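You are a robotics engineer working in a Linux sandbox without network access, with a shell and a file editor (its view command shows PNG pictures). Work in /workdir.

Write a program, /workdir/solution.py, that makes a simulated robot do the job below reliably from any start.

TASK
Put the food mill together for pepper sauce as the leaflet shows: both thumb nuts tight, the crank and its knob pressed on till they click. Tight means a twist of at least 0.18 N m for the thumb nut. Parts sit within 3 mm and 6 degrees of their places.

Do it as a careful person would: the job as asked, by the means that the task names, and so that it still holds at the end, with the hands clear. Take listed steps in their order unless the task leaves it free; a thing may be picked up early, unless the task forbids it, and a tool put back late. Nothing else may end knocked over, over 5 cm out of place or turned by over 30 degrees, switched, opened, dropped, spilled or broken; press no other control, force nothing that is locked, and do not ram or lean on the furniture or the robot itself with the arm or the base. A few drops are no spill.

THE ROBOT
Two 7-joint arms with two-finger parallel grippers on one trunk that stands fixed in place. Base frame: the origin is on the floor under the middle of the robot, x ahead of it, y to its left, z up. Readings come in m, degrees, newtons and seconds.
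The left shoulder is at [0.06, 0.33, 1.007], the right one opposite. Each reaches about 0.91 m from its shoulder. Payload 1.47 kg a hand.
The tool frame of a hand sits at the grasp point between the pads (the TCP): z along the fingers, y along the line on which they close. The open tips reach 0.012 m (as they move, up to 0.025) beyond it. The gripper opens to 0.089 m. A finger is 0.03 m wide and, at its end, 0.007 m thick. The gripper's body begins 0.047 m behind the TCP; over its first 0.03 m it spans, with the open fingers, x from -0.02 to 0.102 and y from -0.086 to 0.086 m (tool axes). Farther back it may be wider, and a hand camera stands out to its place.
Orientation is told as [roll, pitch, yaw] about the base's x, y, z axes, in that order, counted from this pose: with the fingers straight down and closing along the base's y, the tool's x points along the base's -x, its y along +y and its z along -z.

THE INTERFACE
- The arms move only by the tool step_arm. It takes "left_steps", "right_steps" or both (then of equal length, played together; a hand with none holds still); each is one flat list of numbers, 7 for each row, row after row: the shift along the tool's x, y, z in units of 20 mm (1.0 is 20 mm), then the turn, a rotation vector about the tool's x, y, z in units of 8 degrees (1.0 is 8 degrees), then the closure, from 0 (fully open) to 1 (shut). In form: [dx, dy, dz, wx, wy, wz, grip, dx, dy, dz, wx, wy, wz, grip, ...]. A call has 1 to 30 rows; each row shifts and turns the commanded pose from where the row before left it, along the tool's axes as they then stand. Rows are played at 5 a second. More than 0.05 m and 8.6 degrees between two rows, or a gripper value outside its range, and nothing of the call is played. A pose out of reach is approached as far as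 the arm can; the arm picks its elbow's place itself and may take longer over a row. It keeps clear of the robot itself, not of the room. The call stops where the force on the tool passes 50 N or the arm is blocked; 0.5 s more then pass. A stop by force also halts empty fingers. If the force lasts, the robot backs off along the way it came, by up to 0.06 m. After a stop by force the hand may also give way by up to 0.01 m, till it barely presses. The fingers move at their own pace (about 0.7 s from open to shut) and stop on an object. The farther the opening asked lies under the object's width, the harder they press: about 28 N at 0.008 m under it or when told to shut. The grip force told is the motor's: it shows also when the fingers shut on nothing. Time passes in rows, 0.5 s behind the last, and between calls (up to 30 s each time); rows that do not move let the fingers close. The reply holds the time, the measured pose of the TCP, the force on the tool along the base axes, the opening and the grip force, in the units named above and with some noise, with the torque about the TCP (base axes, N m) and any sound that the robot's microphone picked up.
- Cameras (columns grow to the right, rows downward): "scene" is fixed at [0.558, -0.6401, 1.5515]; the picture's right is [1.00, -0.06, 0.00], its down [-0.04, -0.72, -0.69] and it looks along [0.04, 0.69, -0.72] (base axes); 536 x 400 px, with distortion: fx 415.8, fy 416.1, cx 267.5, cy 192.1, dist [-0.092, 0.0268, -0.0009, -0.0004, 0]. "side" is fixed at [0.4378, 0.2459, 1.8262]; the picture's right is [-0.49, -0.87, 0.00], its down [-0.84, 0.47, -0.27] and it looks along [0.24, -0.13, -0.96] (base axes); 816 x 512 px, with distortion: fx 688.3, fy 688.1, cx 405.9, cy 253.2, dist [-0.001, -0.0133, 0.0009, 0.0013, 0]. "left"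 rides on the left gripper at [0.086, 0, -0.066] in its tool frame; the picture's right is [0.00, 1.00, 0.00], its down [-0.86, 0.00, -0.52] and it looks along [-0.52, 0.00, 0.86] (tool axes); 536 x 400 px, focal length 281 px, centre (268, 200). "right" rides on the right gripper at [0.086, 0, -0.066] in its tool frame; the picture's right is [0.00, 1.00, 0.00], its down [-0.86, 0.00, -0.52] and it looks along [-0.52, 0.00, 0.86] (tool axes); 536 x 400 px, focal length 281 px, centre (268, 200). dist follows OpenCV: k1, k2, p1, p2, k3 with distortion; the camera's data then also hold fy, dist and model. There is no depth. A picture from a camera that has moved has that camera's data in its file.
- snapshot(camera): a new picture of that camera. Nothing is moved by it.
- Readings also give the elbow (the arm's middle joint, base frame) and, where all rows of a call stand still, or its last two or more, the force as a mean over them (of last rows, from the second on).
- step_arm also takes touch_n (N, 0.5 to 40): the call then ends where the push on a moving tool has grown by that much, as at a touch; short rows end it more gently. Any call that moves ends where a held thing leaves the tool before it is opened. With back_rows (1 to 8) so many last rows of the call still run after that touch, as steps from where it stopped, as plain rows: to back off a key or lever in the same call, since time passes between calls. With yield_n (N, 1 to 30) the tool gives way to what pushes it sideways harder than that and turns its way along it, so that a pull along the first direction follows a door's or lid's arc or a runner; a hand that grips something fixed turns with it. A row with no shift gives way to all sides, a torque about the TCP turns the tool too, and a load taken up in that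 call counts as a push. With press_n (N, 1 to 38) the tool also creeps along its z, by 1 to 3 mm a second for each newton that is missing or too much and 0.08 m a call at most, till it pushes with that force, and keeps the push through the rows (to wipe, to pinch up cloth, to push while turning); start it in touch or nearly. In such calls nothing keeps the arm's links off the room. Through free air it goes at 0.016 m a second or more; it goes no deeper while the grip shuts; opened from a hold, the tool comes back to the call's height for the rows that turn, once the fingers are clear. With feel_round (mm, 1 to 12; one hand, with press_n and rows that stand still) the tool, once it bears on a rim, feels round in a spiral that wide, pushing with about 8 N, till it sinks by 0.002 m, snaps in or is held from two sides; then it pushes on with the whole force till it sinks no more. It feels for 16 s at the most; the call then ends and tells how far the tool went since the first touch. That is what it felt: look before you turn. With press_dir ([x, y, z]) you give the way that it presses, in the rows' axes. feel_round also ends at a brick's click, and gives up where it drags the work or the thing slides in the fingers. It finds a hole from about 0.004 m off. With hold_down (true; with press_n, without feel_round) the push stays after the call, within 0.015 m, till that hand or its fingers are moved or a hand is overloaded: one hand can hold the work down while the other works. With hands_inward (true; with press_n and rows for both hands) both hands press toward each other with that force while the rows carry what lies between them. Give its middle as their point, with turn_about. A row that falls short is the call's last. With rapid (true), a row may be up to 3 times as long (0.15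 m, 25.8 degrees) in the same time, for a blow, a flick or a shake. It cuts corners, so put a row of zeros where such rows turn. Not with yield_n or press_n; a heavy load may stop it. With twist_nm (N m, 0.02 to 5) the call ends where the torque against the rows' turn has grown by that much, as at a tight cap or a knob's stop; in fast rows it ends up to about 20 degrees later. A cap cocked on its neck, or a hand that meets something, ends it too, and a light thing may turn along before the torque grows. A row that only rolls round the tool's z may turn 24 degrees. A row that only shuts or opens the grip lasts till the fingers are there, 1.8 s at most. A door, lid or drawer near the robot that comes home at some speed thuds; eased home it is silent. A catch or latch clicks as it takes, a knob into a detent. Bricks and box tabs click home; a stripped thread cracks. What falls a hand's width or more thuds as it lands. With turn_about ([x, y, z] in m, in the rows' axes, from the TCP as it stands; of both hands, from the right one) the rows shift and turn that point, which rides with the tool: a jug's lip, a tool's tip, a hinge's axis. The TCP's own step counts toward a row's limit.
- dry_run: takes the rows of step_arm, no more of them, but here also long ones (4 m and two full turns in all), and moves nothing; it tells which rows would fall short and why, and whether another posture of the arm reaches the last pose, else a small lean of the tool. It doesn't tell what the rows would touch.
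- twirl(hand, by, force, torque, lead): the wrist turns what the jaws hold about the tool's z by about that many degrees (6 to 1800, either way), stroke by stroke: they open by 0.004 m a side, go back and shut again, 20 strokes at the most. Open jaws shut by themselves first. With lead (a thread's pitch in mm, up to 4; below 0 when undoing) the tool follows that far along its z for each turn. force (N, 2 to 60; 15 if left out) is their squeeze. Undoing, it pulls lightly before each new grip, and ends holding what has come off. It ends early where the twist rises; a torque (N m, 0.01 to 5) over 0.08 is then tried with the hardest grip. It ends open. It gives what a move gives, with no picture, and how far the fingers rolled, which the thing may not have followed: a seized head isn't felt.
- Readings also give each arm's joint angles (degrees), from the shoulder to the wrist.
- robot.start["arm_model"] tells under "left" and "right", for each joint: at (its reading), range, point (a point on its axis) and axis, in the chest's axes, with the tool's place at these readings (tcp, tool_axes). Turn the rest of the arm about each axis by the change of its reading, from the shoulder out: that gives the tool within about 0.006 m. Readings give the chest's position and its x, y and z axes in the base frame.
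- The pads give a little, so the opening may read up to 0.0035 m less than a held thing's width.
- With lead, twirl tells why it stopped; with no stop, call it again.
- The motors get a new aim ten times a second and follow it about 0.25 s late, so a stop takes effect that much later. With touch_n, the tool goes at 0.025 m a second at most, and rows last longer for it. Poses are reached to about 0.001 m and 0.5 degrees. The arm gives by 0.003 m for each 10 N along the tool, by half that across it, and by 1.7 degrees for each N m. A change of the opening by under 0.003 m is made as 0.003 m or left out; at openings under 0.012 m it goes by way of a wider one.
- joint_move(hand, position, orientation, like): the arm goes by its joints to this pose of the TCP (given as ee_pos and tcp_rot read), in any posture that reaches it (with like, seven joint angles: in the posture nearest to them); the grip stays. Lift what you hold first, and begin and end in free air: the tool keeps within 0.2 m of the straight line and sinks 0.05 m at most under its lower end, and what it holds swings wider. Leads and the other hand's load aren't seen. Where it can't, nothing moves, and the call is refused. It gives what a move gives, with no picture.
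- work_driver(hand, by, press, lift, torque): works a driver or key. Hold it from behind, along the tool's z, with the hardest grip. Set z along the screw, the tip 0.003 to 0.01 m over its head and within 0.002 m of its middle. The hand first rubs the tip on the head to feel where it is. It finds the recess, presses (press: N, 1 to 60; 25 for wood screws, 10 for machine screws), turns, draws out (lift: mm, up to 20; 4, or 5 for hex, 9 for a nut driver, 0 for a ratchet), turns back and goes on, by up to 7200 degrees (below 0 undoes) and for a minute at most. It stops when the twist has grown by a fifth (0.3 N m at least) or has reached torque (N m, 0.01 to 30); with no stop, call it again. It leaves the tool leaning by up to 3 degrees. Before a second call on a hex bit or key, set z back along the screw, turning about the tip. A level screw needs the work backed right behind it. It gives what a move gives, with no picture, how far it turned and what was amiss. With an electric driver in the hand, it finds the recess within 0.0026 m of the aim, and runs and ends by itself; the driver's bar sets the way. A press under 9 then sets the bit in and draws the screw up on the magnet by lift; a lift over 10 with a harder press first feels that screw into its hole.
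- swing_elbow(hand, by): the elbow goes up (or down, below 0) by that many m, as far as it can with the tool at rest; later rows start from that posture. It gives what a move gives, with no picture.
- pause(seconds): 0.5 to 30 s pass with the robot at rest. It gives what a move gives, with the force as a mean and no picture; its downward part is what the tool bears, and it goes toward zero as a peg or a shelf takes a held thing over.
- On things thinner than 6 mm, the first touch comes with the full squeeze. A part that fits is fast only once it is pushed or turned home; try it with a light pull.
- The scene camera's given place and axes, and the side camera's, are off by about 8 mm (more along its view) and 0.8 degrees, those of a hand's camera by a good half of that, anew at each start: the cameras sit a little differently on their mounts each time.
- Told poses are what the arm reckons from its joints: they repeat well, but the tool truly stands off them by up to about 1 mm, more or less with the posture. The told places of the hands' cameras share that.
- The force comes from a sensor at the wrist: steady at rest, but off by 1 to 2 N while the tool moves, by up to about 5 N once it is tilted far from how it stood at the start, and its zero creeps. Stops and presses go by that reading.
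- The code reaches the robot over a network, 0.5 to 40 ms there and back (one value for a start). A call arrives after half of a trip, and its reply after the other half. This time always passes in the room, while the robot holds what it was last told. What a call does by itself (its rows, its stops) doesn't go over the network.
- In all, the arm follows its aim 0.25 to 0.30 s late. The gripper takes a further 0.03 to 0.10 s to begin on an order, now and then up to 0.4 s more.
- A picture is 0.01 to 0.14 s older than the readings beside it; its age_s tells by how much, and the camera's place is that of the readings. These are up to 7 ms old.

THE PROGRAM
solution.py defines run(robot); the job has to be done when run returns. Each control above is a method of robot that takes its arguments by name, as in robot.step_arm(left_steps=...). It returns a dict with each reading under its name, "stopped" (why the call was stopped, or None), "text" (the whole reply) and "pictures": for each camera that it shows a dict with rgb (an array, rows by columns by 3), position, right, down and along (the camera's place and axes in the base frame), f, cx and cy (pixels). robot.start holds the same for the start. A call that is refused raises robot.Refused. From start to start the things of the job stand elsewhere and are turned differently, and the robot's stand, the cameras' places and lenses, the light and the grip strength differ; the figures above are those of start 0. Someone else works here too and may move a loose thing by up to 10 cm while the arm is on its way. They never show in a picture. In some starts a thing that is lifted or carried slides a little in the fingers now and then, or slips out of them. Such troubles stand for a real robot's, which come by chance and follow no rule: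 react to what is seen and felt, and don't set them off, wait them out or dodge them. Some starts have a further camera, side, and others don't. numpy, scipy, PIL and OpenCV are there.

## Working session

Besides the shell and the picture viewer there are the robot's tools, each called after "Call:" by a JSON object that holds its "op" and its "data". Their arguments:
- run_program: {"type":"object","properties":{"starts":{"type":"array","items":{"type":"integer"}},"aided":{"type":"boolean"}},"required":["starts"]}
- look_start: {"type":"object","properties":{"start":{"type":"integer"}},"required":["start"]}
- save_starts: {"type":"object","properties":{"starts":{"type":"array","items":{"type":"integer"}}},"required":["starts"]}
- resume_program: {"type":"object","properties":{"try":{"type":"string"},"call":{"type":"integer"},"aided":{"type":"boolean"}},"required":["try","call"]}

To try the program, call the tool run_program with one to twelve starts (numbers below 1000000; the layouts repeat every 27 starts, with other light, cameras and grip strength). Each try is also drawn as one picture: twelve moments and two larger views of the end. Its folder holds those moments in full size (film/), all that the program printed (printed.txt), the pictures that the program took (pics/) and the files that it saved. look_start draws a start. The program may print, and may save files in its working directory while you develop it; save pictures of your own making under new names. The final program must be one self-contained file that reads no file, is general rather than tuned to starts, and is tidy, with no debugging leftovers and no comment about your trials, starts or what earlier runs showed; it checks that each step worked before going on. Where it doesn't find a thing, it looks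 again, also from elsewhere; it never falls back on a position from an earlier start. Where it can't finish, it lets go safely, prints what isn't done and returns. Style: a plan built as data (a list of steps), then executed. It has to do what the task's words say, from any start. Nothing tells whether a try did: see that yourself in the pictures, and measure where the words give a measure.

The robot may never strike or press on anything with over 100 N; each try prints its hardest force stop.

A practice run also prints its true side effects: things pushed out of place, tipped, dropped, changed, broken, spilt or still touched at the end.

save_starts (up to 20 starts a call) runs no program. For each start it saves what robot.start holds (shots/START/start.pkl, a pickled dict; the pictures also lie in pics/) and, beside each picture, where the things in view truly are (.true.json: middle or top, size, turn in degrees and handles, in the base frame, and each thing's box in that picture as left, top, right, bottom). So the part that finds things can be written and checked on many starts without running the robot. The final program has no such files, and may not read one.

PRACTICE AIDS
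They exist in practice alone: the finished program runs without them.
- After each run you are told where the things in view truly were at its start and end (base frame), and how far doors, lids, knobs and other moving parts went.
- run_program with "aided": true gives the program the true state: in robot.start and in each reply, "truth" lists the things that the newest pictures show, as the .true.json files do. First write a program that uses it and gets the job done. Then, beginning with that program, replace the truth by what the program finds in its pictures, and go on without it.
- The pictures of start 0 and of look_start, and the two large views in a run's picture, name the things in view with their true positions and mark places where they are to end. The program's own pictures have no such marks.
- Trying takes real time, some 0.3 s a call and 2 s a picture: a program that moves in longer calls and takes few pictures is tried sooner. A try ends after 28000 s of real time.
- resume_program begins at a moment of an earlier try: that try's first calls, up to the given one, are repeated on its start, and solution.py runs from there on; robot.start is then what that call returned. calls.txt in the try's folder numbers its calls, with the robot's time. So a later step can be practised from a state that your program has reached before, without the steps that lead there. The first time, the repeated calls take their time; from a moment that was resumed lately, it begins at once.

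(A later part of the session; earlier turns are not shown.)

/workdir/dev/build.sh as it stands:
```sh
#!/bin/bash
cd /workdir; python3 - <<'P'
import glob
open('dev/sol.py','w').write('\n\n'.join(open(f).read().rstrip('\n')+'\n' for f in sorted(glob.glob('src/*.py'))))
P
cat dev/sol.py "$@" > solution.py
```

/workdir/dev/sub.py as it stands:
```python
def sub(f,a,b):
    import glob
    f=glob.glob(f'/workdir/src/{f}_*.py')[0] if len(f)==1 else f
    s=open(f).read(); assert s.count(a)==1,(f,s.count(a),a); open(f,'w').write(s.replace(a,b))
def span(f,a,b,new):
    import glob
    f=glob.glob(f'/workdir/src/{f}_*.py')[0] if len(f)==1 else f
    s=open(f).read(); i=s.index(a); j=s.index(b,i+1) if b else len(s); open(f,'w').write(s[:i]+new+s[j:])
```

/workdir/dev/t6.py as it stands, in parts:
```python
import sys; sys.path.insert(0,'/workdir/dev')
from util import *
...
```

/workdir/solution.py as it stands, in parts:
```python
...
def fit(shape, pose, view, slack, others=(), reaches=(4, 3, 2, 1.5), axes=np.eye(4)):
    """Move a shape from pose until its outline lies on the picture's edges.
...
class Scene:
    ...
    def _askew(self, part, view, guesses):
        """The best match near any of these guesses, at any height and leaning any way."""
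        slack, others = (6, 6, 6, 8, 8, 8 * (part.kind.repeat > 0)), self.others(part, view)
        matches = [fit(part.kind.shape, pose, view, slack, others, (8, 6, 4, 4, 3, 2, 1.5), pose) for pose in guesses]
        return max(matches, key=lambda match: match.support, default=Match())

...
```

```bash
cd /workdir && python3 - <<'E'
import sys; sys.path.insert(0,'/workdir/dev')
from sub import *
sub('d','fit(part.kind.shape, guess, view, slack, others, (8, 6, 4, 4, 3, 2, 1.5), guess) for guess in guesses]','fit(part.kind.shape, pose, view, slack, others, (8, 6, 4, 4, 3, 2, 1.5), pose) for pose in guesses]')
E
bash dev/build.sh; awk 'length>120' solution.py; python3 -c "import solution"; sed -n '/    def tighten/,/    def press/p' solution.py; rm -rf /tmp/src_v5; cp -r src /tmp/src_v5; md5sum solution.py
```

```text
    def tighten(self, name):
        """Run a nut down, stroke by stroke, until it has twice resisted the twist that counts as tight."""
        self.put(name)
        nut, travel = self.scene.parts[name], SEATS[name].travel * MM
        arm, tilt, azimuth, stroke = self.planner(nut).strokes()
        hold, opening = grip(NUT, azimuth, tilt), NUT.width + SPARE
        self.travel(arm, raised(shift(nut.pose[:3, 3]) @ hold, 0.03), opening)
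        self.check_fitted(arm, nut)
        self.reach_round(arm, nut, shift(nut.pose[:3, 3]) @ hold)
        first, refusals = nut.pose, 0
        for _ in range(int(9 * 360 / stroke) + 4):
            self.check_fitted(arm, nut)
            tool = shift(nut.pose[:3, 3]) @ hold
            if apart(arm.pose, tool) > 0.009:
                raise Trouble(f"the {name} has moved from between the fingers")
            if apart(arm.pose, tool) > 0.001 or angle_between(arm.pose, tool) > 1:
                arm.move(tool)
            idle_twist = arm.twist
            self.close_on(arm, nut)
            if refusals == 2:
                break
            # The light bowl follows the fingers, so each stroke also leads it back to its place.
            drift = np.clip((first - nut.pose)[:3, 3] * [0.5, 0.5, 0], -0.0015, 0.0015)
            angle = LAST_STROKES if refusals or nut.sunk == travel else stroke
            resisted = self.turn(arm, nut, angle, max(TIGHT_TWIST - (arm.twist - idle_twist), 0.05), drift)
            self.check_hold(arm, nut)
            turned = wrap(azimuth - heading(arm.pose[:3, 0]) - 120) + 120
            nut.sink(min(nut.sunk + THREAD_PITCH * turned / 360, travel))
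            refusals = resisted * (refusals + 1 if turned < 0.85 * LAST_STROKES else 1)
            arm.set_opening(opening)
            self.turn(arm, nut, -turned)
        else:
            raise Trouble(f"the {name} doesn't get tight")
        bowl_before = self.scene.bowl.pose
        for _ in range(2):      # on until the pads slip or the bowl turns along
            if angle_between(bowl_before, self.scene.bowl.pose) < 2:
                self.turn(arm, nut, 25)
                self.look_at_mill(arm)
        self.let_go(arm, nut)
        if nut.sunk < travel - 0.002:
            raise Trouble(f"the {name} is stuck above the bar")

    def press(self, name):
1f3b2f64058b2a177421baac14d786e3  solution.py
```

Call:
{"op": "run_program", "data": {"starts": [100,101,102,103,104,105,106,107,108,109,110,111]}}

```text
start 100: the program ran to its end; ended at 568 s after 353 calls; force stops 0; side effects: none; picture: runs/029_start100/film.png
truly, at the start (base frame, m): food mill bowl middle [0.712, 0.096, 0.815], turned -83.0 degrees; sieve disc middle [0.576, 0.34, 0.751], turned 179.0 degrees; mill paddle middle [0.75, 0.307, 0.799], turned -71.0 degrees; spacer sleeve middle [0.699, 0.402, 0.751], turned 150.0 degrees; cross bar middle [0.634, -0.078, 0.748], turned -4.0 degrees; thumb nut middle [0.642, -0.138, 0.748], turned -173.0 degrees; thumb nut middle [0.569, -0.169, 0.748], turned 170.0 degrees; mill crank middle [0.651, -0.215, 0.751], turned -63.0 degrees; crank knob middle [0.772, -0.186, 0.759], turned 162.0 degrees
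truly, at the end (base frame, m): food mill bowl middle [0.71, 0.091, 0.815], turned -86.0 degrees; sieve disc middle [0.661, 0.087, 0.811], turned 176.0 degrees; mill paddle middle [0.661, 0.087, 0.861], turned -85.0 degrees; spacer sleeve middle [0.662, 0.087, 0.858], turned 147.0 degrees; cross bar middle [0.661, 0.087, 0.879], turned -86.0 degrees; thumb nut middle [0.667, -0.008, 0.889], turned -177.0 degrees; thumb nut middle [0.654, 0.183, 0.889], turned -162.0 degrees; mill crank middle [0.663, 0.056, 0.915], turned -86.0 degrees; crank knob middle [0.666, 0.023, 0.929], turned 162.0 degrees; rubber bung middle [0.618, 0.549, 0.753], turned 180.0 degrees; gift box left front ear middle [0.57, -0.551, 0.741], turned to -0.0 degrees (shut 90.0, open 0.0); gift box left inner wall middle [0.649, -0.479, 0.741], turned to -0.0 degrees (shut 90.0, open 0.0); gift box left wall top middle [0.649, -0.51, 0.741], turned to -0.0 degrees (shut 90.0, open 0.0); gift box left outer wall middle [0.649, -0.541, 0.741], turned to -0.0 degrees (shut 90.0, open 0.0); jar lid middle [0.598, 0.659, 0.757], turned 180.0 degrees; airlock cap middle [0.713, 0.564, 0.748], turned 180.0 degrees
truly, parts that move: gift box left front ear turns from 90 (shut) to 0 (open) degrees: -0 at the start, -0 to -0 on the way, -0 at the end; gift box left inner wall turns from 90 (shut) to 0 (open) degrees: -0 at the start, -0 to -0 on the way, -0 at the end; gift box left wall top turns from 90 (shut) to 0 (open) degrees: -0 at the start, -0 to -0 on the way, -0 at the end; gift box left outer wall turns from 90 (shut) to 0 (open) degrees: -0 at the start, -0 to -0 on the way, -0 at the end; gift box front wall turns from 90 (shut) to 0 (open) degrees: 0 at the start, 0 to 0 on the way, 0 at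 the end; gift box left back ear turns from 90 (shut) to 0 (open) degrees: 0 at the start, 0 to 0 on the way, 0 at the end; gift box left lid wing turns from 90 (shut) to 0 (open) degrees: 0 at the start, 0 to 0 on the way, 0 at the end
done: find the parts
done: put the sieve disc into the bowl
done: put the paddle on the disc's pin
done: put the sleeve on the shaft
done: put the cross bar on
done: start the left thumb nut
done: tighten the left thumb nut
done: start the right thumb nut
done: tighten the right thumb nut
done: put the crank on the shaft
done: press the crank till it clicks
done: put the knob on the crank
done: press the knob till it clicks
done: see that the crank lies along the bar
done: take the hands clear
The food mill is put together.

start 101: the program ran to its end; ended at 483 s after 318 calls; force stops 0; side effects: none; picture: runs/029_start101/film.png
truly, at the start (base frame, m): food mill bowl middle [0.706, 0.107, 0.815], turned -86.0 degrees; sieve disc middle [0.595, 0.294, 0.751], turned 180.0 degrees; mill paddle middle [0.788, 0.292, 0.799], turned -91.0 degrees; spacer sleeve middle [0.689, 0.299, 0.751], turned 179.0 degrees; cross bar middle [0.693, -0.077, 0.748], turned 2.0 degrees; thumb nut middle [0.534, -0.055, 0.748], turned 176.0 degrees; thumb nut middle [0.565, -0.17, 0.748], turned 170.0 degrees; mill crank middle [0.639, -0.192, 0.751], turned -119.0 degrees; crank knob middle [0.754, -0.161, 0.759], turned -169.0 degrees
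truly, at the end (base frame, m): food mill bowl middle [0.702, 0.107, 0.815], turned -86.0 degrees; sieve disc middle [0.654, 0.103, 0.811], turned 180.0 degrees; mill paddle middle [0.654, 0.103, 0.861], turned -86.0 degrees; spacer sleeve middle [0.655, 0.103, 0.858], turned 179.0 degrees; cross bar middle [0.654, 0.102, 0.879], turned -86.0 degrees; thumb nut middle [0.647, 0.199, 0.889], turned -152.0 degrees; thumb nut middle [0.66, 0.008, 0.889], turned -174.0 degrees; mill crank middle [0.657, 0.072, 0.915], turned -85.0 degrees; crank knob middle [0.659, 0.039, 0.929], turned -169.0 degrees; gift box left front ear middle [0.57, -0.551, 0.741], turned to -0.0 degrees (shut 90.0, open 0.0); rubber bung middle [0.618, 0.549, 0.753], turned 180.0 degrees; gift box left inner wall middle [0.649, -0.479, 0.741], turned to -0.0 degrees (shut 90.0, open 0.0); gift box left wall top middle [0.649, -0.51, 0.741], turned to -0.0 degrees (shut 90.0, open 0.0); gift box left outer wall middle [0.649, -0.541, 0.741], turned to -0.0 degrees (shut 90.0, open 0.0); jar lid middle [0.598, 0.659, 0.757], turned 180.0 degrees; airlock cap middle [0.713, 0.564, 0.748], turned 180.0 degrees
truly, parts that move: gift box left front ear turns from 90 (shut) to 0 (open) degrees: -0 at the start, -0 to -0 on the way, -0 at the end; gift box left inner wall turns from 90 (shut) to 0 (open) degrees: -0 at the start, -0 to -0 on the way, -0 at the end; gift box left wall top turns from 90 (shut) to 0 (open) degrees: -0 at the start, -0 to -0 on the way, -0 at the end; gift box left outer wall turns from 90 (shut) to 0 (open) degrees: -0 at the start, -0 to -0 on the way, -0 at the end; gift box front wall turns from 90 (shut) to 0 (open) degrees: 0 at the start, 0 to 0 on the way, 0 at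 the end; gift box left back ear turns from 90 (shut) to 0 (open) degrees: 0 at the start, 0 to 0 on the way, 0 at the end
done: find the parts
done: put the sieve disc into the bowl
done: put the paddle on the disc's pin
done: put the sleeve on the shaft
done: put the cross bar on
done: start the left thumb nut
done: tighten the left thumb nut
done: start the right thumb nut
done: tighten the right thumb nut
done: put the crank on the shaft
done: press the crank till it clicks
done: put the knob on the crank
done: press the knob till it clicks
done: see that the crank lies along the bar
done: take the hands clear
The food mill is put together.

start 102: the program ran to its end; ended at 576 s after 349 calls; force stops 0; side effects: none; picture: runs/029_start102/film.png
truly, at the start (base frame, m): food mill bowl middle [0.729, 0.103, 0.815], turned -91.0 degrees; sieve disc middle [0.584, 0.289, 0.751], turned -173.0 degrees; mill paddle middle [0.743, 0.299, 0.799], turned -95.0 degrees; spacer sleeve middle [0.782, 0.395, 0.751], turned -162.0 degrees; cross bar middle [0.634, -0.072, 0.748], turned 3.0 degrees; thumb nut middle [0.572, -0.134, 0.748], turned -161.0 degrees; thumb nut middle [0.573, -0.193, 0.748], turned 167.0 degrees; mill crank middle [0.658, -0.207, 0.751], turned -82.0 degrees; crank knob middle [0.748, -0.15, 0.759], turned 165.0 degrees
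truly, at the end (base frame, m): food mill bowl middle [0.727, 0.103, 0.815], turned -91.0 degrees; sieve disc middle [0.679, 0.104, 0.811], turned -172.0 degrees; mill paddle middle [0.678, 0.104, 0.861], turned -91.0 degrees; spacer sleeve middle [0.679, 0.104, 0.858], turned -163.0 degrees; cross bar middle [0.678, 0.103, 0.879], turned -91.0 degrees; thumb nut middle [0.679, 0.2, 0.889], turned -144.0 degrees; thumb nut middle [0.676, 0.008, 0.889], turned -178.0 degrees; mill crank middle [0.679, 0.073, 0.915], turned -89.0 degrees; crank knob middle [0.679, 0.04, 0.929], turned 165.0 degrees; gift box left front ear middle [0.57, -0.551, 0.741], turned to -0.0 degrees (shut 90.0, open 0.0); rubber bung middle [0.618, 0.549, 0.753], turned 180.0 degrees; gift box left inner wall middle [0.649, -0.479, 0.741], turned to -0.0 degrees (shut 90.0, open 0.0); gift box left wall top middle [0.649, -0.51, 0.741], turned to -0.0 degrees (shut 90.0, open 0.0); gift box left outer wall middle [0.649, -0.541, 0.741], turned to -0.0 degrees (shut 90.0, open 0.0); jar lid middle [0.598, 0.659, 0.757], turned 180.0 degrees; airlock cap middle [0.713, 0.564, 0.748], turned 180.0 degrees
truly, parts that move: gift box left front ear turns from 90 (shut) to 0 (open) degrees: -0 at the start, -0 to -0 on the way, -0 at the end; gift box left inner wall turns from 90 (shut) to 0 (open) degrees: -0 at the start, -0 to -0 on the way, -0 at the end; gift box left wall top turns from 90 (shut) to 0 (open) degrees: -0 at the start, -0 to -0 on the way, -0 at the end; gift box left outer wall turns from 90 (shut) to 0 (open) degrees: -0 at the start, -0 to -0 on the way, -0 at the end; gift box front wall turns from 90 (shut) to 0 (open) degrees: 0 at the start, 0 to 0 on the way, 0 at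 the end; gift box left back ear turns from 90 (shut) to 0 (open) degrees: 0 at the start, 0 to 0 on the way, 0 at the end
done: find the parts
done: put the sieve disc into the bowl
done: put the paddle on the disc's pin
done: put the sleeve on the shaft
done: put the cross bar on
done: start the left thumb nut
done: tighten the left thumb nut
done: start the right thumb nut
done: tighten the right thumb nut
done: put the crank on the shaft
done: press the crank till it clicks
done: put the knob on the crank
done: press the knob till it clicks
done: see that the crank lies along the bar
done: take the hands clear
The food mill is put together.

start 103: the program ran to its end; ended at 658 s after 410 calls; force stops 0; side effects: none; picture: runs/029_start103/film.png
truly, at the start (base frame, m): food mill bowl middle [0.779, 0.08, 0.815], turned -90.0 degrees; sieve disc middle [0.572, 0.308, 0.751], turned 174.0 degrees; mill paddle middle [0.752, 0.323, 0.799], turned -104.0 degrees; spacer sleeve middle [0.626, 0.412, 0.751], turned -161.0 degrees; cross bar middle [0.628, -0.079, 0.748], turned -1.0 degrees; thumb nut middle [0.553, -0.128, 0.748], turned -172.0 degrees; thumb nut middle [0.637, -0.273, 0.748], turned -155.0 degrees; mill crank middle [0.617, -0.188, 0.751], turned -96.0 degrees; crank knob middle [0.751, -0.143, 0.759], turned 180.0 degrees
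truly, at the end (base frame, m): food mill bowl middle [0.776, 0.065, 0.815], turned -91.0 degrees; sieve disc middle [0.728, 0.066, 0.811], turned 174.0 degrees; mill paddle middle [0.728, 0.066, 0.861], turned -90.0 degrees; spacer sleeve middle [0.728, 0.066, 0.858], turned -176.0 degrees; cross bar middle [0.728, 0.066, 0.879], turned -91.0 degrees; thumb nut middle [0.728, 0.162, 0.889], turned -143.0 degrees; thumb nut middle [0.725, -0.03, 0.889], turned -112.0 degrees; mill crank middle [0.728, 0.036, 0.915], turned -90.0 degrees; crank knob middle [0.728, 0.002, 0.929], turned -179.0 degrees; rubber bung middle [0.618, 0.549, 0.753], turned 180.0 degrees; gift box left front ear middle [0.57, -0.551, 0.741], turned to -0.0 degrees (shut 90.0, open 0.0); gift box left inner wall middle [0.649, -0.479, 0.741], turned to -0.0 degrees (shut 90.0, open 0.0); gift box left wall top middle [0.649, -0.51, 0.741], turned to -0.0 degrees (shut 90.0, open 0.0); gift box left outer wall middle [0.649, -0.541, 0.741], turned to -0.0 degrees (shut 90.0, open 0.0); jar lid middle [0.598, 0.659, 0.757], turned 180.0 degrees; airlock cap middle [0.713, 0.564, 0.748], turned 180.0 degrees
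truly, parts that move: gift box left front ear turns from 90 (shut) to 0 (open) degrees: -0 at the start, -0 to -0 on the way, -0 at the end; gift box left inner wall turns from 90 (shut) to 0 (open) degrees: -0 at the start, -0 to -0 on the way, -0 at the end; gift box left wall top turns from 90 (shut) to 0 (open) degrees: -0 at the start, -0 to -0 on the way, -0 at the end; gift box left outer wall turns from 90 (shut) to 0 (open) degrees: -0 at the start, -0 to -0 on the way, -0 at the end; gift box front wall turns from 90 (shut) to 0 (open) degrees: 0 at the start, 0 to 0 on the way, 0 at the end; gift box left back ear turns from 90 (shut) to 0 (open) degrees: 0 at the start, 0 to 0 on the way, 0 at the end; gift box left lid wing turns from 90 (shut) to 0 (open) degrees: 0 at the start, 0 to 0 on the way, 0 at the end
done: find the parts
done: put the sieve disc into the bowl
done: put the paddle on the disc's pin
  trouble: the sleeve isn't where it was
done: put the sleeve on the shaft
done: put the cross bar on
done: start the left thumb nut
done: tighten the left thumb nut
done: start the right thumb nut
done: tighten the right thumb nut
done: put the crank on the shaft
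done: press the crank till it clicks
done: put the knob on the crank
done: press the knob till it clicks
done: see that the crank lies along the bar
done: take the hands clear
The food mill is put together.

start 104: the program ran to its end; ended at 616 s after 369 calls; force stops 0; side effects: none; picture: runs/029_start104/film.png
truly, at the start (base frame, m): food mill bowl middle [0.71, 0.1, 0.815], turned -83.0 degrees; sieve disc middle [0.573, 0.305, 0.751], turned 175.0 degrees; mill paddle middle [0.775, 0.32, 0.799], turned -113.0 degrees; spacer sleeve middle [0.587, 0.399, 0.751], turned -156.0 degrees; cross bar middle [0.649, -0.079, 0.748], turned 2.0 degrees; thumb nut middle [0.56, -0.128, 0.748], turned -164.0 degrees; thumb nut middle [0.672, -0.221, 0.748], turned 160.0 degrees; mill crank middle [0.612, -0.186, 0.751], turned -93.0 degrees; crank knob middle [0.77, -0.131, 0.759], turned -159.0 degrees
truly, at the end (base frame, m): food mill bowl middle [0.709, 0.1, 0.815], turned -83.0 degrees; sieve disc middle [0.662, 0.094, 0.811], turned 174.0 degrees; mill paddle middle [0.661, 0.094, 0.861], turned -83.0 degrees; spacer sleeve middle [0.662, 0.094, 0.858], turned -158.0 degrees; cross bar middle [0.661, 0.094, 0.879], turned -83.0 degrees; thumb nut middle [0.648, 0.19, 0.889], turned -134.0 degrees; thumb nut middle [0.672, -0.001, 0.889], turned 172.0 degrees; mill crank middle [0.665, 0.064, 0.915], turned -83.0 degrees; crank knob middle [0.669, 0.031, 0.929], turned -159.0 degrees; gift box left front ear middle [0.57, -0.551, 0.741], turned to -0.0 degrees (shut 90.0, open 0.0); rubber bung middle [0.618, 0.549, 0.753], turned 180.0 degrees; gift box left inner wall middle [0.649, -0.479, 0.741], turned to -0.0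 degrees (shut 90.0, open 0.0); gift box left wall top middle [0.649, -0.51, 0.741], turned to -0.0 degrees (shut 90.0, open 0.0); gift box left outer wall middle [0.649, -0.541, 0.741], turned to -0.0 degrees (shut 90.0, open 0.0); jar lid middle [0.598, 0.659, 0.757], turned 180.0 degrees; airlock cap middle [0.713, 0.564, 0.748], turned 180.0 degrees
truly, parts that move: gift box left front ear turns from 90 (shut) to 0 (open) degrees: -0 at the start, -0 to -0 on the way, -0 at the end; gift box left inner wall turns from 90 (shut) to 0 (open) degrees: -0 at the start, -0 to -0 on the way, -0 at the end; gift box left wall top turns from 90 (shut) to 0 (open) degrees: -0 at the start, -0 to -0 on the way, -0 at the end; gift box left outer wall turns from 90 (shut) to 0 (open) degrees: -0 at the start, -0 to -0 on the way, -0 at the end; gift box front wall turns from 90 (shut) to 0 (open) degrees: 0 at the start, 0 to 0 on the way, 0 at the end; gift box left back ear turns from 90 (shut) to 0 (open) degrees: 0 at the start, 0 to 0 on the way, 0 at the end; gift box left lid wing turns from 90 (shut) to 0 (open) degrees: 0 at the start, 0 to 0 on the way, 0 at the end
done: find the parts
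done: put the sieve disc into the bowl
done: put the paddle on the disc's pin
done: put the sleeve on the shaft
done: put the cross bar on
done: start the left thumb nut
done: tighten the left thumb nut
done: start the right thumb nut
done: tighten the right thumb nut
done: put the crank on the shaft
done: press the crank till it clicks
done: put the knob on the crank
done: press the knob till it clicks
done: see that the crank lies along the bar
done: take the hands clear
The food mill is put together.

start 105: the program ran to its end; ended at 1095 s after 539 calls; force stops 0; side effects: none; picture: runs/029_start105/film.png
truly, at the start (base frame, m): food mill bowl middle [0.788, 0.101, 0.815], turned -91.0 degrees; sieve disc middle [0.578, 0.311, 0.751], turned -176.0 degrees; mill paddle middle [0.755, 0.302, 0.799], turned -111.0 degrees; spacer sleeve middle [0.656, 0.409, 0.751], turned 175.0 degrees; cross bar middle [0.645, -0.068, 0.748], turned -2.0 degrees; thumb nut middle [0.536, -0.144, 0.748], turned -162.0 degrees; thumb nut middle [0.566, -0.216, 0.748], turned 167.0 degrees; mill crank middle [0.626, -0.196, 0.751], turned -68.0 degrees; crank knob middle [0.729, -0.185, 0.759], turned -179.0 degrees
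truly, at the end (base frame, m): food mill bowl middle [0.772, 0.087, 0.815], turned -89.0 degrees; sieve disc middle [0.723, 0.086, 0.811], turned -173.0 degrees; mill paddle middle [0.723, 0.086, 0.861], turned -88.0 degrees; spacer sleeve middle [0.724, 0.086, 0.858], turned 160.0 degrees; cross bar middle [0.724, 0.086, 0.879], turned -89.0 degrees; thumb nut middle [0.722, 0.183, 0.889], turned -130.0 degrees; thumb nut middle [0.725, -0.009, 0.889], turned -156.0 degrees; mill crank middle [0.723, 0.056, 0.915], turned -90.0 degrees; crank knob middle [0.723, 0.022, 0.929], turned -164.0 degrees; gift box left front ear middle [0.57, -0.551, 0.741], turned to -0.0 degrees (shut 90.0, open 0.0); rubber bung middle [0.618, 0.549, 0.753], turned 180.0 degrees; gift box left inner wall middle [0.649, -0.479, 0.741], turned to -0.0 degrees (shut 90.0, open 0.0); gift box left wall top middle [0.649, -0.51, 0.741], turned to -0.0 degrees (shut 90.0, open 0.0); gift box left outer wall middle [0.649, -0.541, 0.741], turned to -0.0 degrees (shut 90.0, open 0.0); jar lid middle [0.598, 0.659, 0.757], turned 180.0 degrees; airlock cap middle [0.713, 0.564, 0.748], turned 180.0 degrees
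truly, parts that move: gift box left front ear turns from 90 (shut) to 0 (open) degrees: -0 at the start, -0 to -0 on the way, -0 at the end; gift box left inner wall turns from 90 (shut) to 0 (open) degrees: -0 at the start, -0 to -0 on the way, -0 at the end; gift box left wall top turns from 90 (shut) to 0 (open) degrees: -0 at the start, -0 to -0 on the way, -0 at the end; gift box left outer wall turns from 90 (shut) to 0 (open) degrees: -0 at the start, -0 to -0 on the way, -0 at the end; gift box front wall turns from 90 (shut) to 0 (open) degrees: 0 at the start, 0 to 0 on the way, 0 at the end; gift box left back ear turns from 90 (shut) to 0 (open) degrees: 0 at the start, 0 to 0 on the way, 0 at the end; gift box back wall turns from 90 (shut) to 0 (open) degrees: -0 at the start, -0 to -0 on the way, -0 at the end; gift box left lid wing turns from 90 (shut) to 0 (open) degrees: 0 at the start, 0 to 0 on the way, 0 at the end
done: find the parts
done: put the sieve disc into the bowl
done: put the paddle on the disc's pin
done: put the sleeve on the shaft
done: put the cross bar on
done: start the left thumb nut
done: tighten the left thumb nut
done: start the right thumb nut
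done: tighten the right thumb nut
  trouble: the crank slipped out of the fingers
  trouble: the crank isn't where it was
  trouble: the crank needs another grip
  trouble: the crank needs another grip
  trouble: the crank needs another grip
  trouble: the crank needs another grip
  trouble: the crank isn't where it was
done: put the crank on the shaft
done: press the crank till it clicks
done: put the knob on the crank
done: press the knob till it clicks
done: see that the crank lies along the bar
done: take the hands clear
The food mill is put together.

start 106: the program ran to its end; ended at 572 s after 352 calls; force stops 0; side effects: none; picture: runs/029_start106/film.png
truly, at the start (base frame, m): food mill bowl middle [0.726, 0.094, 0.815], turned -85.0 degrees; sieve disc middle [0.57, 0.287, 0.751], turned -179.0 degrees; mill paddle middle [0.757, 0.314, 0.799], turned -86.0 degrees; spacer sleeve middle [0.65, 0.31, 0.751], turned -165.0 degrees; cross bar middle [0.702, -0.059, 0.748], turned 0.0 degrees; thumb nut middle [0.614, -0.182, 0.748], turned 177.0 degrees; thumb nut middle [0.561, -0.16, 0.748], turned -167.0 degrees; mill crank middle [0.766, -0.195, 0.751], turned -68.0 degrees; crank knob middle [0.704, -0.127, 0.759], turned -178.0 degrees
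truly, at the end (base frame, m): food mill bowl middle [0.729, 0.077, 0.815], turned -92.0 degrees; sieve disc middle [0.681, 0.079, 0.811], turned 175.0 degrees; mill paddle middle [0.681, 0.079, 0.861], turned -91.0 degrees; spacer sleeve middle [0.681, 0.08, 0.858], turned 180.0 degrees; cross bar middle [0.681, 0.078, 0.879], turned -92.0 degrees; thumb nut middle [0.677, -0.017, 0.889], turned -173.0 degrees; thumb nut middle [0.683, 0.175, 0.889], turned -142.0 degrees; mill crank middle [0.68, 0.048, 0.915], turned -92.0 degrees; crank knob middle [0.678, 0.015, 0.929], turned -178.0 degrees; rubber bung middle [0.618, 0.549, 0.753], turned 180.0 degrees; gift box left front ear middle [0.57, -0.551, 0.741], turned to -0.0 degrees (shut 90.0, open 0.0); gift box left inner wall middle [0.649, -0.479, 0.741], turned to -0.0 degrees (shut 90.0, open 0.0); gift box left wall top middle [0.649, -0.51, 0.741], turned to -0.0 degrees (shut 90.0, open 0.0); gift box left outer wall middle [0.649, -0.541, 0.741], turned to -0.0 degrees (shut 90.0, open 0.0); jar lid middle [0.598, 0.659, 0.757], turned 180.0 degrees; airlock cap middle [0.713, 0.564, 0.748], turned 180.0 degrees
truly, parts that move: gift box left front ear turns from 90 (shut) to 0 (open) degrees: -0 at the start, -0 to -0 on the way, -0 at the end; gift box left inner wall turns from 90 (shut) to 0 (open) degrees: -0 at the start, -0 to -0 on the way, -0 at the end; gift box left wall top turns from 90 (shut) to 0 (open) degrees: -0 at the start, -0 to -0 on the way, -0 at the end; gift box left outer wall turns from 90 (shut) to 0 (open) degrees: -0 at the start, -0 to -0 on the way, -0 at the end; gift box front wall turns from 90 (shut) to 0 (open) degrees: 0 at the start, 0 to 0 on the way, 0 at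 the end; gift box left back ear turns from 90 (shut) to 0 (open) degrees: 0 at the start, 0 to 0 on the way, 0 at the end
done: find the parts
done: put the sieve disc into the bowl
done: put the paddle on the disc's pin
done: put the sleeve on the shaft
done: put the cross bar on
done: start the left thumb nut
done: tighten the left thumb nut
done: start the right thumb nut
done: tighten the right thumb nut
done: put the crank on the shaft
done: press the crank till it clicks
done: put the knob on the crank
done: press the knob till it clicks
done: see that the crank lies along the bar
done: take the hands clear
The food mill is put together.

start 107: the program ran to its end; ended at 517 s after 323 calls; force stops 0; side effects: none; picture: runs/029_start107/film.png
truly, at the start (base frame, m): food mill bowl middle [0.719, 0.098, 0.815], turned -96.0 degrees; sieve disc middle [0.595, 0.294, 0.751], turned 180.0 degrees; mill paddle middle [0.79, 0.335, 0.799], turned -97.0 degrees; spacer sleeve middle [0.6, 0.401, 0.751], turned -149.0 degrees; cross bar middle [0.629, -0.067, 0.748], turned -1.0 degrees; thumb nut middle [0.697, -0.218, 0.748], turned 152.0 degrees; thumb nut middle [0.546, -0.125, 0.748], turned -170.0 degrees; mill crank middle [0.636, -0.146, 0.751], turned -81.0 degrees; crank knob middle [0.754, -0.173, 0.759], turned 174.0 degrees
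truly, at the end (base frame, m): food mill bowl middle [0.709, 0.099, 0.815], turned -103.0 degrees; sieve disc middle [0.662, 0.109, 0.811], turned 174.0 degrees; mill paddle middle [0.661, 0.109, 0.861], turned -103.0 degrees; spacer sleeve middle [0.662, 0.109, 0.858], turned -172.0 degrees; cross bar middle [0.662, 0.109, 0.879], turned -103.0 degrees; thumb nut middle [0.639, 0.017, 0.889], turned 132.0 degrees; thumb nut middle [0.683, 0.204, 0.889], turned -146.0 degrees; mill crank middle [0.655, 0.079, 0.915], turned -103.0 degrees; crank knob middle [0.647, 0.047, 0.929], turned 175.0 degrees; gift box left front ear middle [0.57, -0.551, 0.741], turned to -0.0 degrees (shut 90.0, open 0.0); rubber bung middle [0.618, 0.549, 0.753], turned 180.0 degrees; gift box left inner wall middle [0.649, -0.479, 0.741], turned to -0.0 degrees (shut 90.0, open 0.0); gift box left wall top middle [0.649, -0.51, 0.741], turned to -0.0 degrees (shut 90.0, open 0.0); gift box left outer wall middle [0.649, -0.541, 0.741], turned to -0.0 degrees (shut 90.0, open 0.0); jar lid middle [0.598, 0.659, 0.757], turned 180.0 degrees; airlock cap middle [0.713, 0.564, 0.748], turned 180.0 degrees
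truly, parts that move: gift box left front ear turns from 90 (shut) to 0 (open) degrees: -0 at the start, -0 to -0 on the way, -0 at the end; gift box left inner wall turns from 90 (shut) to 0 (open) degrees: -0 at the start, -0 to -0 on the way, -0 at the end; gift box left wall top turns from 90 (shut) to 0 (open) degrees: -0 at the start, -0 to -0 on the way, -0 at the end; gift box left outer wall turns from 90 (shut) to 0 (open) degrees: -0 at the start, -0 to -0 on the way, -0 at the end; gift box front wall turns from 90 (shut) to 0 (open) degrees: 0 at the start, 0 to 0 on the way, 0 at the end; gift box left back ear turns from 90 (shut) to 0 (open) degrees: 0 at the start, 0 to 0 on the way, 0 at the end; gift box left lid wing turns from 90 (shut) to 0 (open) degrees: 0 at the start, 0 to 0 on the way, 0 at the end
done: find the parts
done: put the sieve disc into the bowl
done: put the paddle on the disc's pin
done: put the sleeve on the shaft
done: put the cross bar on
done: start the left thumb nut
done: tighten the left thumb nut
done: start the right thumb nut
done: tighten the right thumb nut
done: put the crank on the shaft
done: press the crank till it clicks
done: put the knob on the crank
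done: press the knob till it clicks
done: see that the crank lies along the bar
done: take the hands clear
The food mill is put together.

start 108: the program ran to its end; ended at 586 s after 354 calls; force stops 0; side effects: none; picture: runs/029_start108/film.png
truly, at the start (base frame, m): food mill bowl middle [0.733, 0.098, 0.815], turned -92.0 degrees; sieve disc middle [0.586, 0.292, 0.751], turned 176.0 degrees; mill paddle middle [0.76, 0.335, 0.799], turned -60.0 degrees; spacer sleeve middle [0.573, 0.391, 0.751], turned 155.0 degrees; cross bar middle [0.63, -0.05, 0.748], turned -2.0 degrees; thumb nut middle [0.554, -0.109, 0.748], turned 179.0 degrees; thumb nut middle [0.63, -0.272, 0.748], turned 161.0 degrees; mill crank middle [0.648, -0.139, 0.751], turned -65.0 degrees; crank knob middle [0.767, -0.129, 0.759], turned -169.0 degrees
truly, at the end (base frame, m): food mill bowl middle [0.727, 0.097, 0.815], turned -92.0 degrees; sieve disc middle [0.679, 0.098, 0.811], turned 176.0 degrees; mill paddle middle [0.679, 0.098, 0.861], turned -91.0 degrees; spacer sleeve middle [0.679, 0.098, 0.858], turned 156.0 degrees; cross bar middle [0.679, 0.097, 0.879], turned -92.0 degrees; thumb nut middle [0.681, 0.194, 0.889], turned -150.0 degrees; thumb nut middle [0.675, 0.002, 0.889], turned -167.0 degrees; mill crank middle [0.678, 0.067, 0.915], turned -91.0 degrees; crank knob middle [0.677, 0.034, 0.929], turned -169.0 degrees; gift box left front ear middle [0.57, -0.551, 0.741], turned to -0.0 degrees (shut 90.0, open 0.0); rubber bung middle [0.618, 0.549, 0.753], turned 180.0 degrees; gift box left inner wall middle [0.649, -0.479, 0.741], turned to -0.0 degrees (shut 90.0, open 0.0); gift box left wall top middle [0.649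, -0.51, 0.741], turned to -0.0 degrees (shut 90.0, open 0.0); gift box left outer wall middle [0.649, -0.541, 0.741], turned to -0.0 degrees (shut 90.0, open 0.0); jar lid middle [0.598, 0.659, 0.757], turned 180.0 degrees; airlock cap middle [0.713, 0.564, 0.748], turned 180.0 degrees
truly, parts that move: gift box left front ear turns from 90 (shut) to 0 (open) degrees: -0 at the start, -0 to -0 on the way, -0 at the end; gift box left inner wall turns from 90 (shut) to 0 (open) degrees: -0 at the start, -0 to -0 on the way, -0 at the end; gift box left wall top turns from 90 (shut) to 0 (open) degrees: -0 at the start, -0 to -0 on the way, -0 at the end; gift box left outer wall turns from 90 (shut) to 0 (open) degrees: -0 at the start, -0 to -0 on the way, -0 at the end; gift box front wall turns from 90 (shut) to 0 (open) degrees: 0 at the start, 0 to 0 on the way, 0 at the end; gift box left back ear turns from 90 (shut) to 0 (open) degrees: 0 at the start, 0 to 0 on the way, 0 at the end; gift box left lid wing turns from 90 (shut) to 0 (open) degrees: 0 at the start, 0 to 0 on the way, 0 at the end
done: find the parts
done: put the sieve disc into the bowl
done: put the paddle on the disc's pin
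done: put the sleeve on the shaft
done: put the cross bar on
done: start the left thumb nut
done: tighten the left thumb nut
done: start the right thumb nut
done: tighten the right thumb nut
done: put the crank on the shaft
done: press the crank till it clicks
done: put the knob on the crank
done: press the knob till it clicks
done: see that the crank lies along the bar
done: take the hands clear
The food mill is put together.

start 109: the program ran to its end; ended at 583 s after 353 calls; force stops 0; side effects: none; picture: runs/029_start109/film.png
truly, at the start (base frame, m): food mill bowl middle [0.737, 0.095, 0.815], turned -89.0 degrees; sieve disc middle [0.587, 0.281, 0.751], turned 172.0 degrees; mill paddle middle [0.775, 0.315, 0.799], turned -115.0 degrees; spacer sleeve middle [0.673, 0.405, 0.751], turned -147.0 degrees; cross bar middle [0.665, -0.081, 0.748], turned -2.0 degrees; thumb nut middle [0.686, -0.211, 0.748], turned -180.0 degrees; thumb nut middle [0.624, -0.204, 0.748], turned -158.0 degrees; mill crank middle [0.742, -0.217, 0.751], turned -69.0 degrees; crank knob middle [0.651, -0.13, 0.759], turned -178.0 degrees; gift box front wall middle [0.569, -0.661, 0.741], turned to 0.0 degrees (shut 90.0, open 0.0); gift box right front ear middle [0.57, -0.772, 0.741], turned to -0.0 degrees (shut 90.0, open 0.0); gift box left front ear middle [0.57, -0.551, 0.741], turned to -0.0 degrees (shut 90.0, open 0.0); gift box middle [0.649, -0.661, 0.741], turned -90.0 degrees; gift box right outer wall middle [0.649, -0.781, 0.741], turned to -0.0 degrees (shut 90.0, open 0.0); gift box left outer wall middle [0.649, -0.541, 0.741], turned to -0.0 degrees (shut 90.0, open 0.0); gift box right wall top middle [0.649, -0.813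, 0.741], turned to -0.0 degrees (shut 90.0, open 0.0)
truly, at the end (base frame, m): food mill bowl middle [0.734, 0.09, 0.815], turned -91.0 degrees; sieve disc middle [0.686, 0.091, 0.811], turned 169.0 degrees; mill paddle middle [0.686, 0.091, 0.861], turned -91.0 degrees; spacer sleeve middle [0.687, 0.092, 0.858], turned -149.0 degrees; cross bar middle [0.686, 0.091, 0.879], turned -91.0 degrees; thumb nut middle [0.683, -0.005, 0.889], turned -166.0 degrees; thumb nut middle [0.687, 0.187, 0.889], turned -128.0 degrees; mill crank middle [0.686, 0.061, 0.915], turned -91.0 degrees; crank knob middle [0.685, 0.027, 0.929], turned -178.0 degrees; gift box left front ear middle [0.57, -0.551, 0.741], turned to -0.0 degrees (shut 90.0, open 0.0); rubber bung middle [0.618, 0.549, 0.753], turned 180.0 degrees; gift box left inner wall middle [0.649, -0.479, 0.741], turned to -0.0 degrees (shut 90.0, open 0.0); gift box left wall top middle [0.649, -0.51, 0.741], turned to -0.0 degrees (shut 90.0, open 0.0); gift box left outer wall middle [0.649, -0.541, 0.741], turned to -0.0 degrees (shut 90.0, open 0.0); jar lid middle [0.598, 0.659, 0.757], turned 180.0 degrees; airlock cap middle [0.713, 0.564, 0.748], turned 180.0 degrees
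truly, parts that move: gift box front wall turns from 90 (shut) to 0 (open) degrees: 0 at the start, 0 to 0 on the way, 0 at the end; gift box right front ear turns from 90 (shut) to 0 (open) degrees: -0 at the start, -0 to -0 on the way, -0 at the end; gift box left front ear turns from 90 (shut) to 0 (open) degrees: -0 at the start, -0 to -0 on the way, -0 at the end; gift box right outer wall turns from 90 (shut) to 0 (open) degrees: -0 at the start, -0 to -0 on the way, -0 at the end; gift box left outer wall turns from 90 (shut) to 0 (open) degrees: -0 at the start, -0 to -0 on the way, -0 at the end; gift box right wall top turns from 90 (shut) to 0 (open) degrees: -0 at the start, -0 to -0 on the way, -0 at the end; gift box left inner wall turns from 90 (shut) to 0 (open) degrees: -0 at the start, -0 to -0 on the way, -0 at the end; gift box left wall top turns from 90 (shut) to 0 (open) degrees: -0 at the start, -0 to -0 on the way, -0 at the end
done: find the parts
done: put the sieve disc into the bowl
done: put the paddle on the disc's pin
done: put the sleeve on the shaft
done: put the cross bar on
done: start the left thumb nut
done: tighten the left thumb nut
done: start the right thumb nut
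done: tighten the right thumb nut
done: put the crank on the shaft
done: press the crank till it clicks
done: put the knob on the crank
done: press the knob till it clicks
done: see that the crank lies along the bar
done: take the hands clear
The food mill is put together.

start 110: the program ran to its end; ended at 586 s after 377 calls; force stops 0; side effects: none; picture: runs/029_start110/film.png
truly, at the start (base frame, m): food mill bowl middle [0.709, 0.099, 0.815], turned -91.0 degrees; sieve disc middle [0.598, 0.288, 0.751], turned 169.0 degrees; mill paddle middle [0.772, 0.312, 0.799], turned -66.0 degrees; spacer sleeve middle [0.697, 0.413, 0.751], turned -170.0 degrees; cross bar middle [0.667, -0.058, 0.748], turned 2.0 degrees; thumb nut middle [0.547, -0.125, 0.748], turned 158.0 degrees; thumb nut middle [0.633, -0.172, 0.748], turned -164.0 degrees; mill crank middle [0.728, -0.225, 0.751], turned -124.0 degrees; crank knob middle [0.711, -0.132, 0.759], turned 159.0 degrees
truly, at the end (base frame, m): food mill bowl middle [0.713, 0.089, 0.815], turned -92.0 degrees; sieve disc middle [0.664, 0.092, 0.811], turned -165.0 degrees; mill paddle middle [0.664, 0.091, 0.861], turned -95.0 degrees; spacer sleeve middle [0.665, 0.091, 0.858], turned -174.0 degrees; cross bar middle [0.664, 0.091, 0.879], turned -92.0 degrees; thumb nut middle [0.667, 0.187, 0.889], turned -176.0 degrees; thumb nut middle [0.66, -0.005, 0.889], turned -150.0 degrees; mill crank middle [0.663, 0.06, 0.915], turned -92.0 degrees; crank knob middle [0.662, 0.027, 0.929], turned 155.0 degrees; rubber bung middle [0.618, 0.549, 0.753], turned 180.0 degrees; gift box left front ear middle [0.57, -0.551, 0.741], turned to -0.0 degrees (shut 90.0, open 0.0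); gift box left inner wall middle [0.649, -0.479, 0.741], turned to -0.0 degrees (shut 90.0, open 0.0); gift box left wall top middle [0.649, -0.51, 0.741], turned to -0.0 degrees (shut 90.0, open 0.0); gift box left outer wall middle [0.649, -0.541, 0.741], turned to -0.0 degrees (shut 90.0, open 0.0); jar lid middle [0.598, 0.659, 0.757], turned 180.0 degrees; airlock cap middle [0.713, 0.564, 0.748], turned 180.0 degrees
truly, parts that move: gift box left front ear turns from 90 (shut) to 0 (open) degrees: -0 at the start, -0 to -0 on the way, -0 at the end; gift box left inner wall turns from 90 (shut) to 0 (open) degrees: -0 at the start, -0 to -0 on the way, -0 at the end; gift box left wall top turns from 90 (shut) to 0 (open) degrees: -0 at the start, -0 to -0 on the way, -0 at the end; gift box left outer wall turns from 90 (shut) to 0 (open) degrees: -0 at the start, -0 to -0 on the way, -0 at the end; gift box front wall turns from 90 (shut) to 0 (open) degrees: 0 at the start, 0 to 0 on the way, 0 at the end; gift box left back ear turns from 90 (shut) to 0 (open) degrees: 0 at the start, 0 to 0 on the way, 0 at the end; gift box left lid wing turns from 90 (shut) to 0 (open) degrees: 0 at the start, 0 to 0 on the way, 0 at the end
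done: find the parts
  trouble: the fingers have no hold on the sieve disc
  trouble: the sieve disc needs another grip
done: put the sieve disc into the bowl
done: put the paddle on the disc's pin
done: put the sleeve on the shaft
done: put the cross bar on
done: start the left thumb nut
done: tighten the left thumb nut
done: start the right thumb nut
done: tighten the right thumb nut
done: put the crank on the shaft
done: press the crank till it clicks
done: put the knob on the crank
done: press the knob till it clicks
done: see that the crank lies along the bar
done: take the hands clear
The food mill is put together.

start 111: the program ran to its end; ended at 607 s after 370 calls; force stops 0; side effects: none; picture: runs/029_start111/film.png
truly, at the start (base frame, m): food mill bowl middle [0.742, 0.098, 0.815], turned -88.0 degrees; sieve disc middle [0.57, 0.299, 0.751], turned -178.0 degrees; mill paddle middle [0.763, 0.324, 0.799], turned -61.0 degrees; spacer sleeve middle [0.666, 0.33, 0.751], turned 173.0 degrees; cross bar middle [0.64, -0.064, 0.748], turned 6.0 degrees; thumb nut middle [0.558, -0.146, 0.748], turned -162.0 degrees; thumb nut middle [0.662, -0.221, 0.748], turned 178.0 degrees; mill crank middle [0.61, -0.176, 0.751], turned -90.0 degrees; crank knob middle [0.707, -0.168, 0.759], turned -171.0 degrees
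truly, at the end (base frame, m): food mill bowl middle [0.736, 0.097, 0.815], turned -88.0 degrees; sieve disc middle [0.688, 0.094, 0.811], turned -178.0 degrees; mill paddle middle [0.687, 0.095, 0.861], turned -87.0 degrees; spacer sleeve middle [0.688, 0.095, 0.858], turned 173.0 degrees; cross bar middle [0.687, 0.095, 0.879], turned -88.0 degrees; thumb nut middle [0.683, 0.191, 0.889], turned -159.0 degrees; thumb nut middle [0.69, 0.0, 0.889], turned -167.0 degrees; mill crank middle [0.688, 0.064, 0.915], turned -88.0 degrees; crank knob middle [0.689, 0.031, 0.929], turned -157.0 degrees; rubber bung middle [0.618, 0.549, 0.753], turned 180.0 degrees; gift box left front ear middle [0.57, -0.551, 0.741], turned to -0.0 degrees (shut 90.0, open 0.0); gift box left inner wall middle [0.649, -0.479, 0.741], turned to -0.0 degrees (shut 90.0, open 0.0); gift box left wall top middle [0.649, -0.51, 0.741], turned to -0.0 degrees (shut 90.0, open 0.0); gift box left outer wall middle [0.649, -0.541, 0.741], turned to -0.0 degrees (shut 90.0, open 0.0); jar lid middle [0.598, 0.659, 0.757], turned 180.0 degrees; airlock cap middle [0.713, 0.564, 0.748], turned 180.0 degrees
truly, parts that move: gift box left front ear turns from 90 (shut) to 0 (open) degrees: -0 at the start, -0 to -0 on the way, -0 at the end; gift box left inner wall turns from 90 (shut) to 0 (open) degrees: -0 at the start, -0 to -0 on the way, -0 at the end; gift box left wall top turns from 90 (shut) to 0 (open) degrees: -0 at the start, -0 to -0 on the way, -0 at the end; gift box left outer wall turns from 90 (shut) to 0 (open) degrees: -0 at the start, -0 to -0 on the way, -0 at the end; gift box front wall turns from 90 (shut) to 0 (open) degrees: 0 at the start, 0 to 0 on the way, 0 at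 the end; gift box left back ear turns from 90 (shut) to 0 (open) degrees: 0 at the start, 0 to 0 on the way, 0 at the end; gift box left lid wing turns from 90 (shut) to 0 (open) degrees: 0 at the start, 0 to 0 on the way, 0 at the end
done: find the parts
done: put the sieve disc into the bowl
done: put the paddle on the disc's pin
done: put the sleeve on the shaft
done: put the cross bar on
done: start the left thumb nut
done: tighten the left thumb nut
done: start the right thumb nut
done: tighten the right thumb nut
done: put the crank on the shaft
done: press the crank till it clicks
done: put the knob on the crank
done: press the knob till it clicks
done: see that the crank lies along the bar
done: take the hands clear
The food mill is put together.
```

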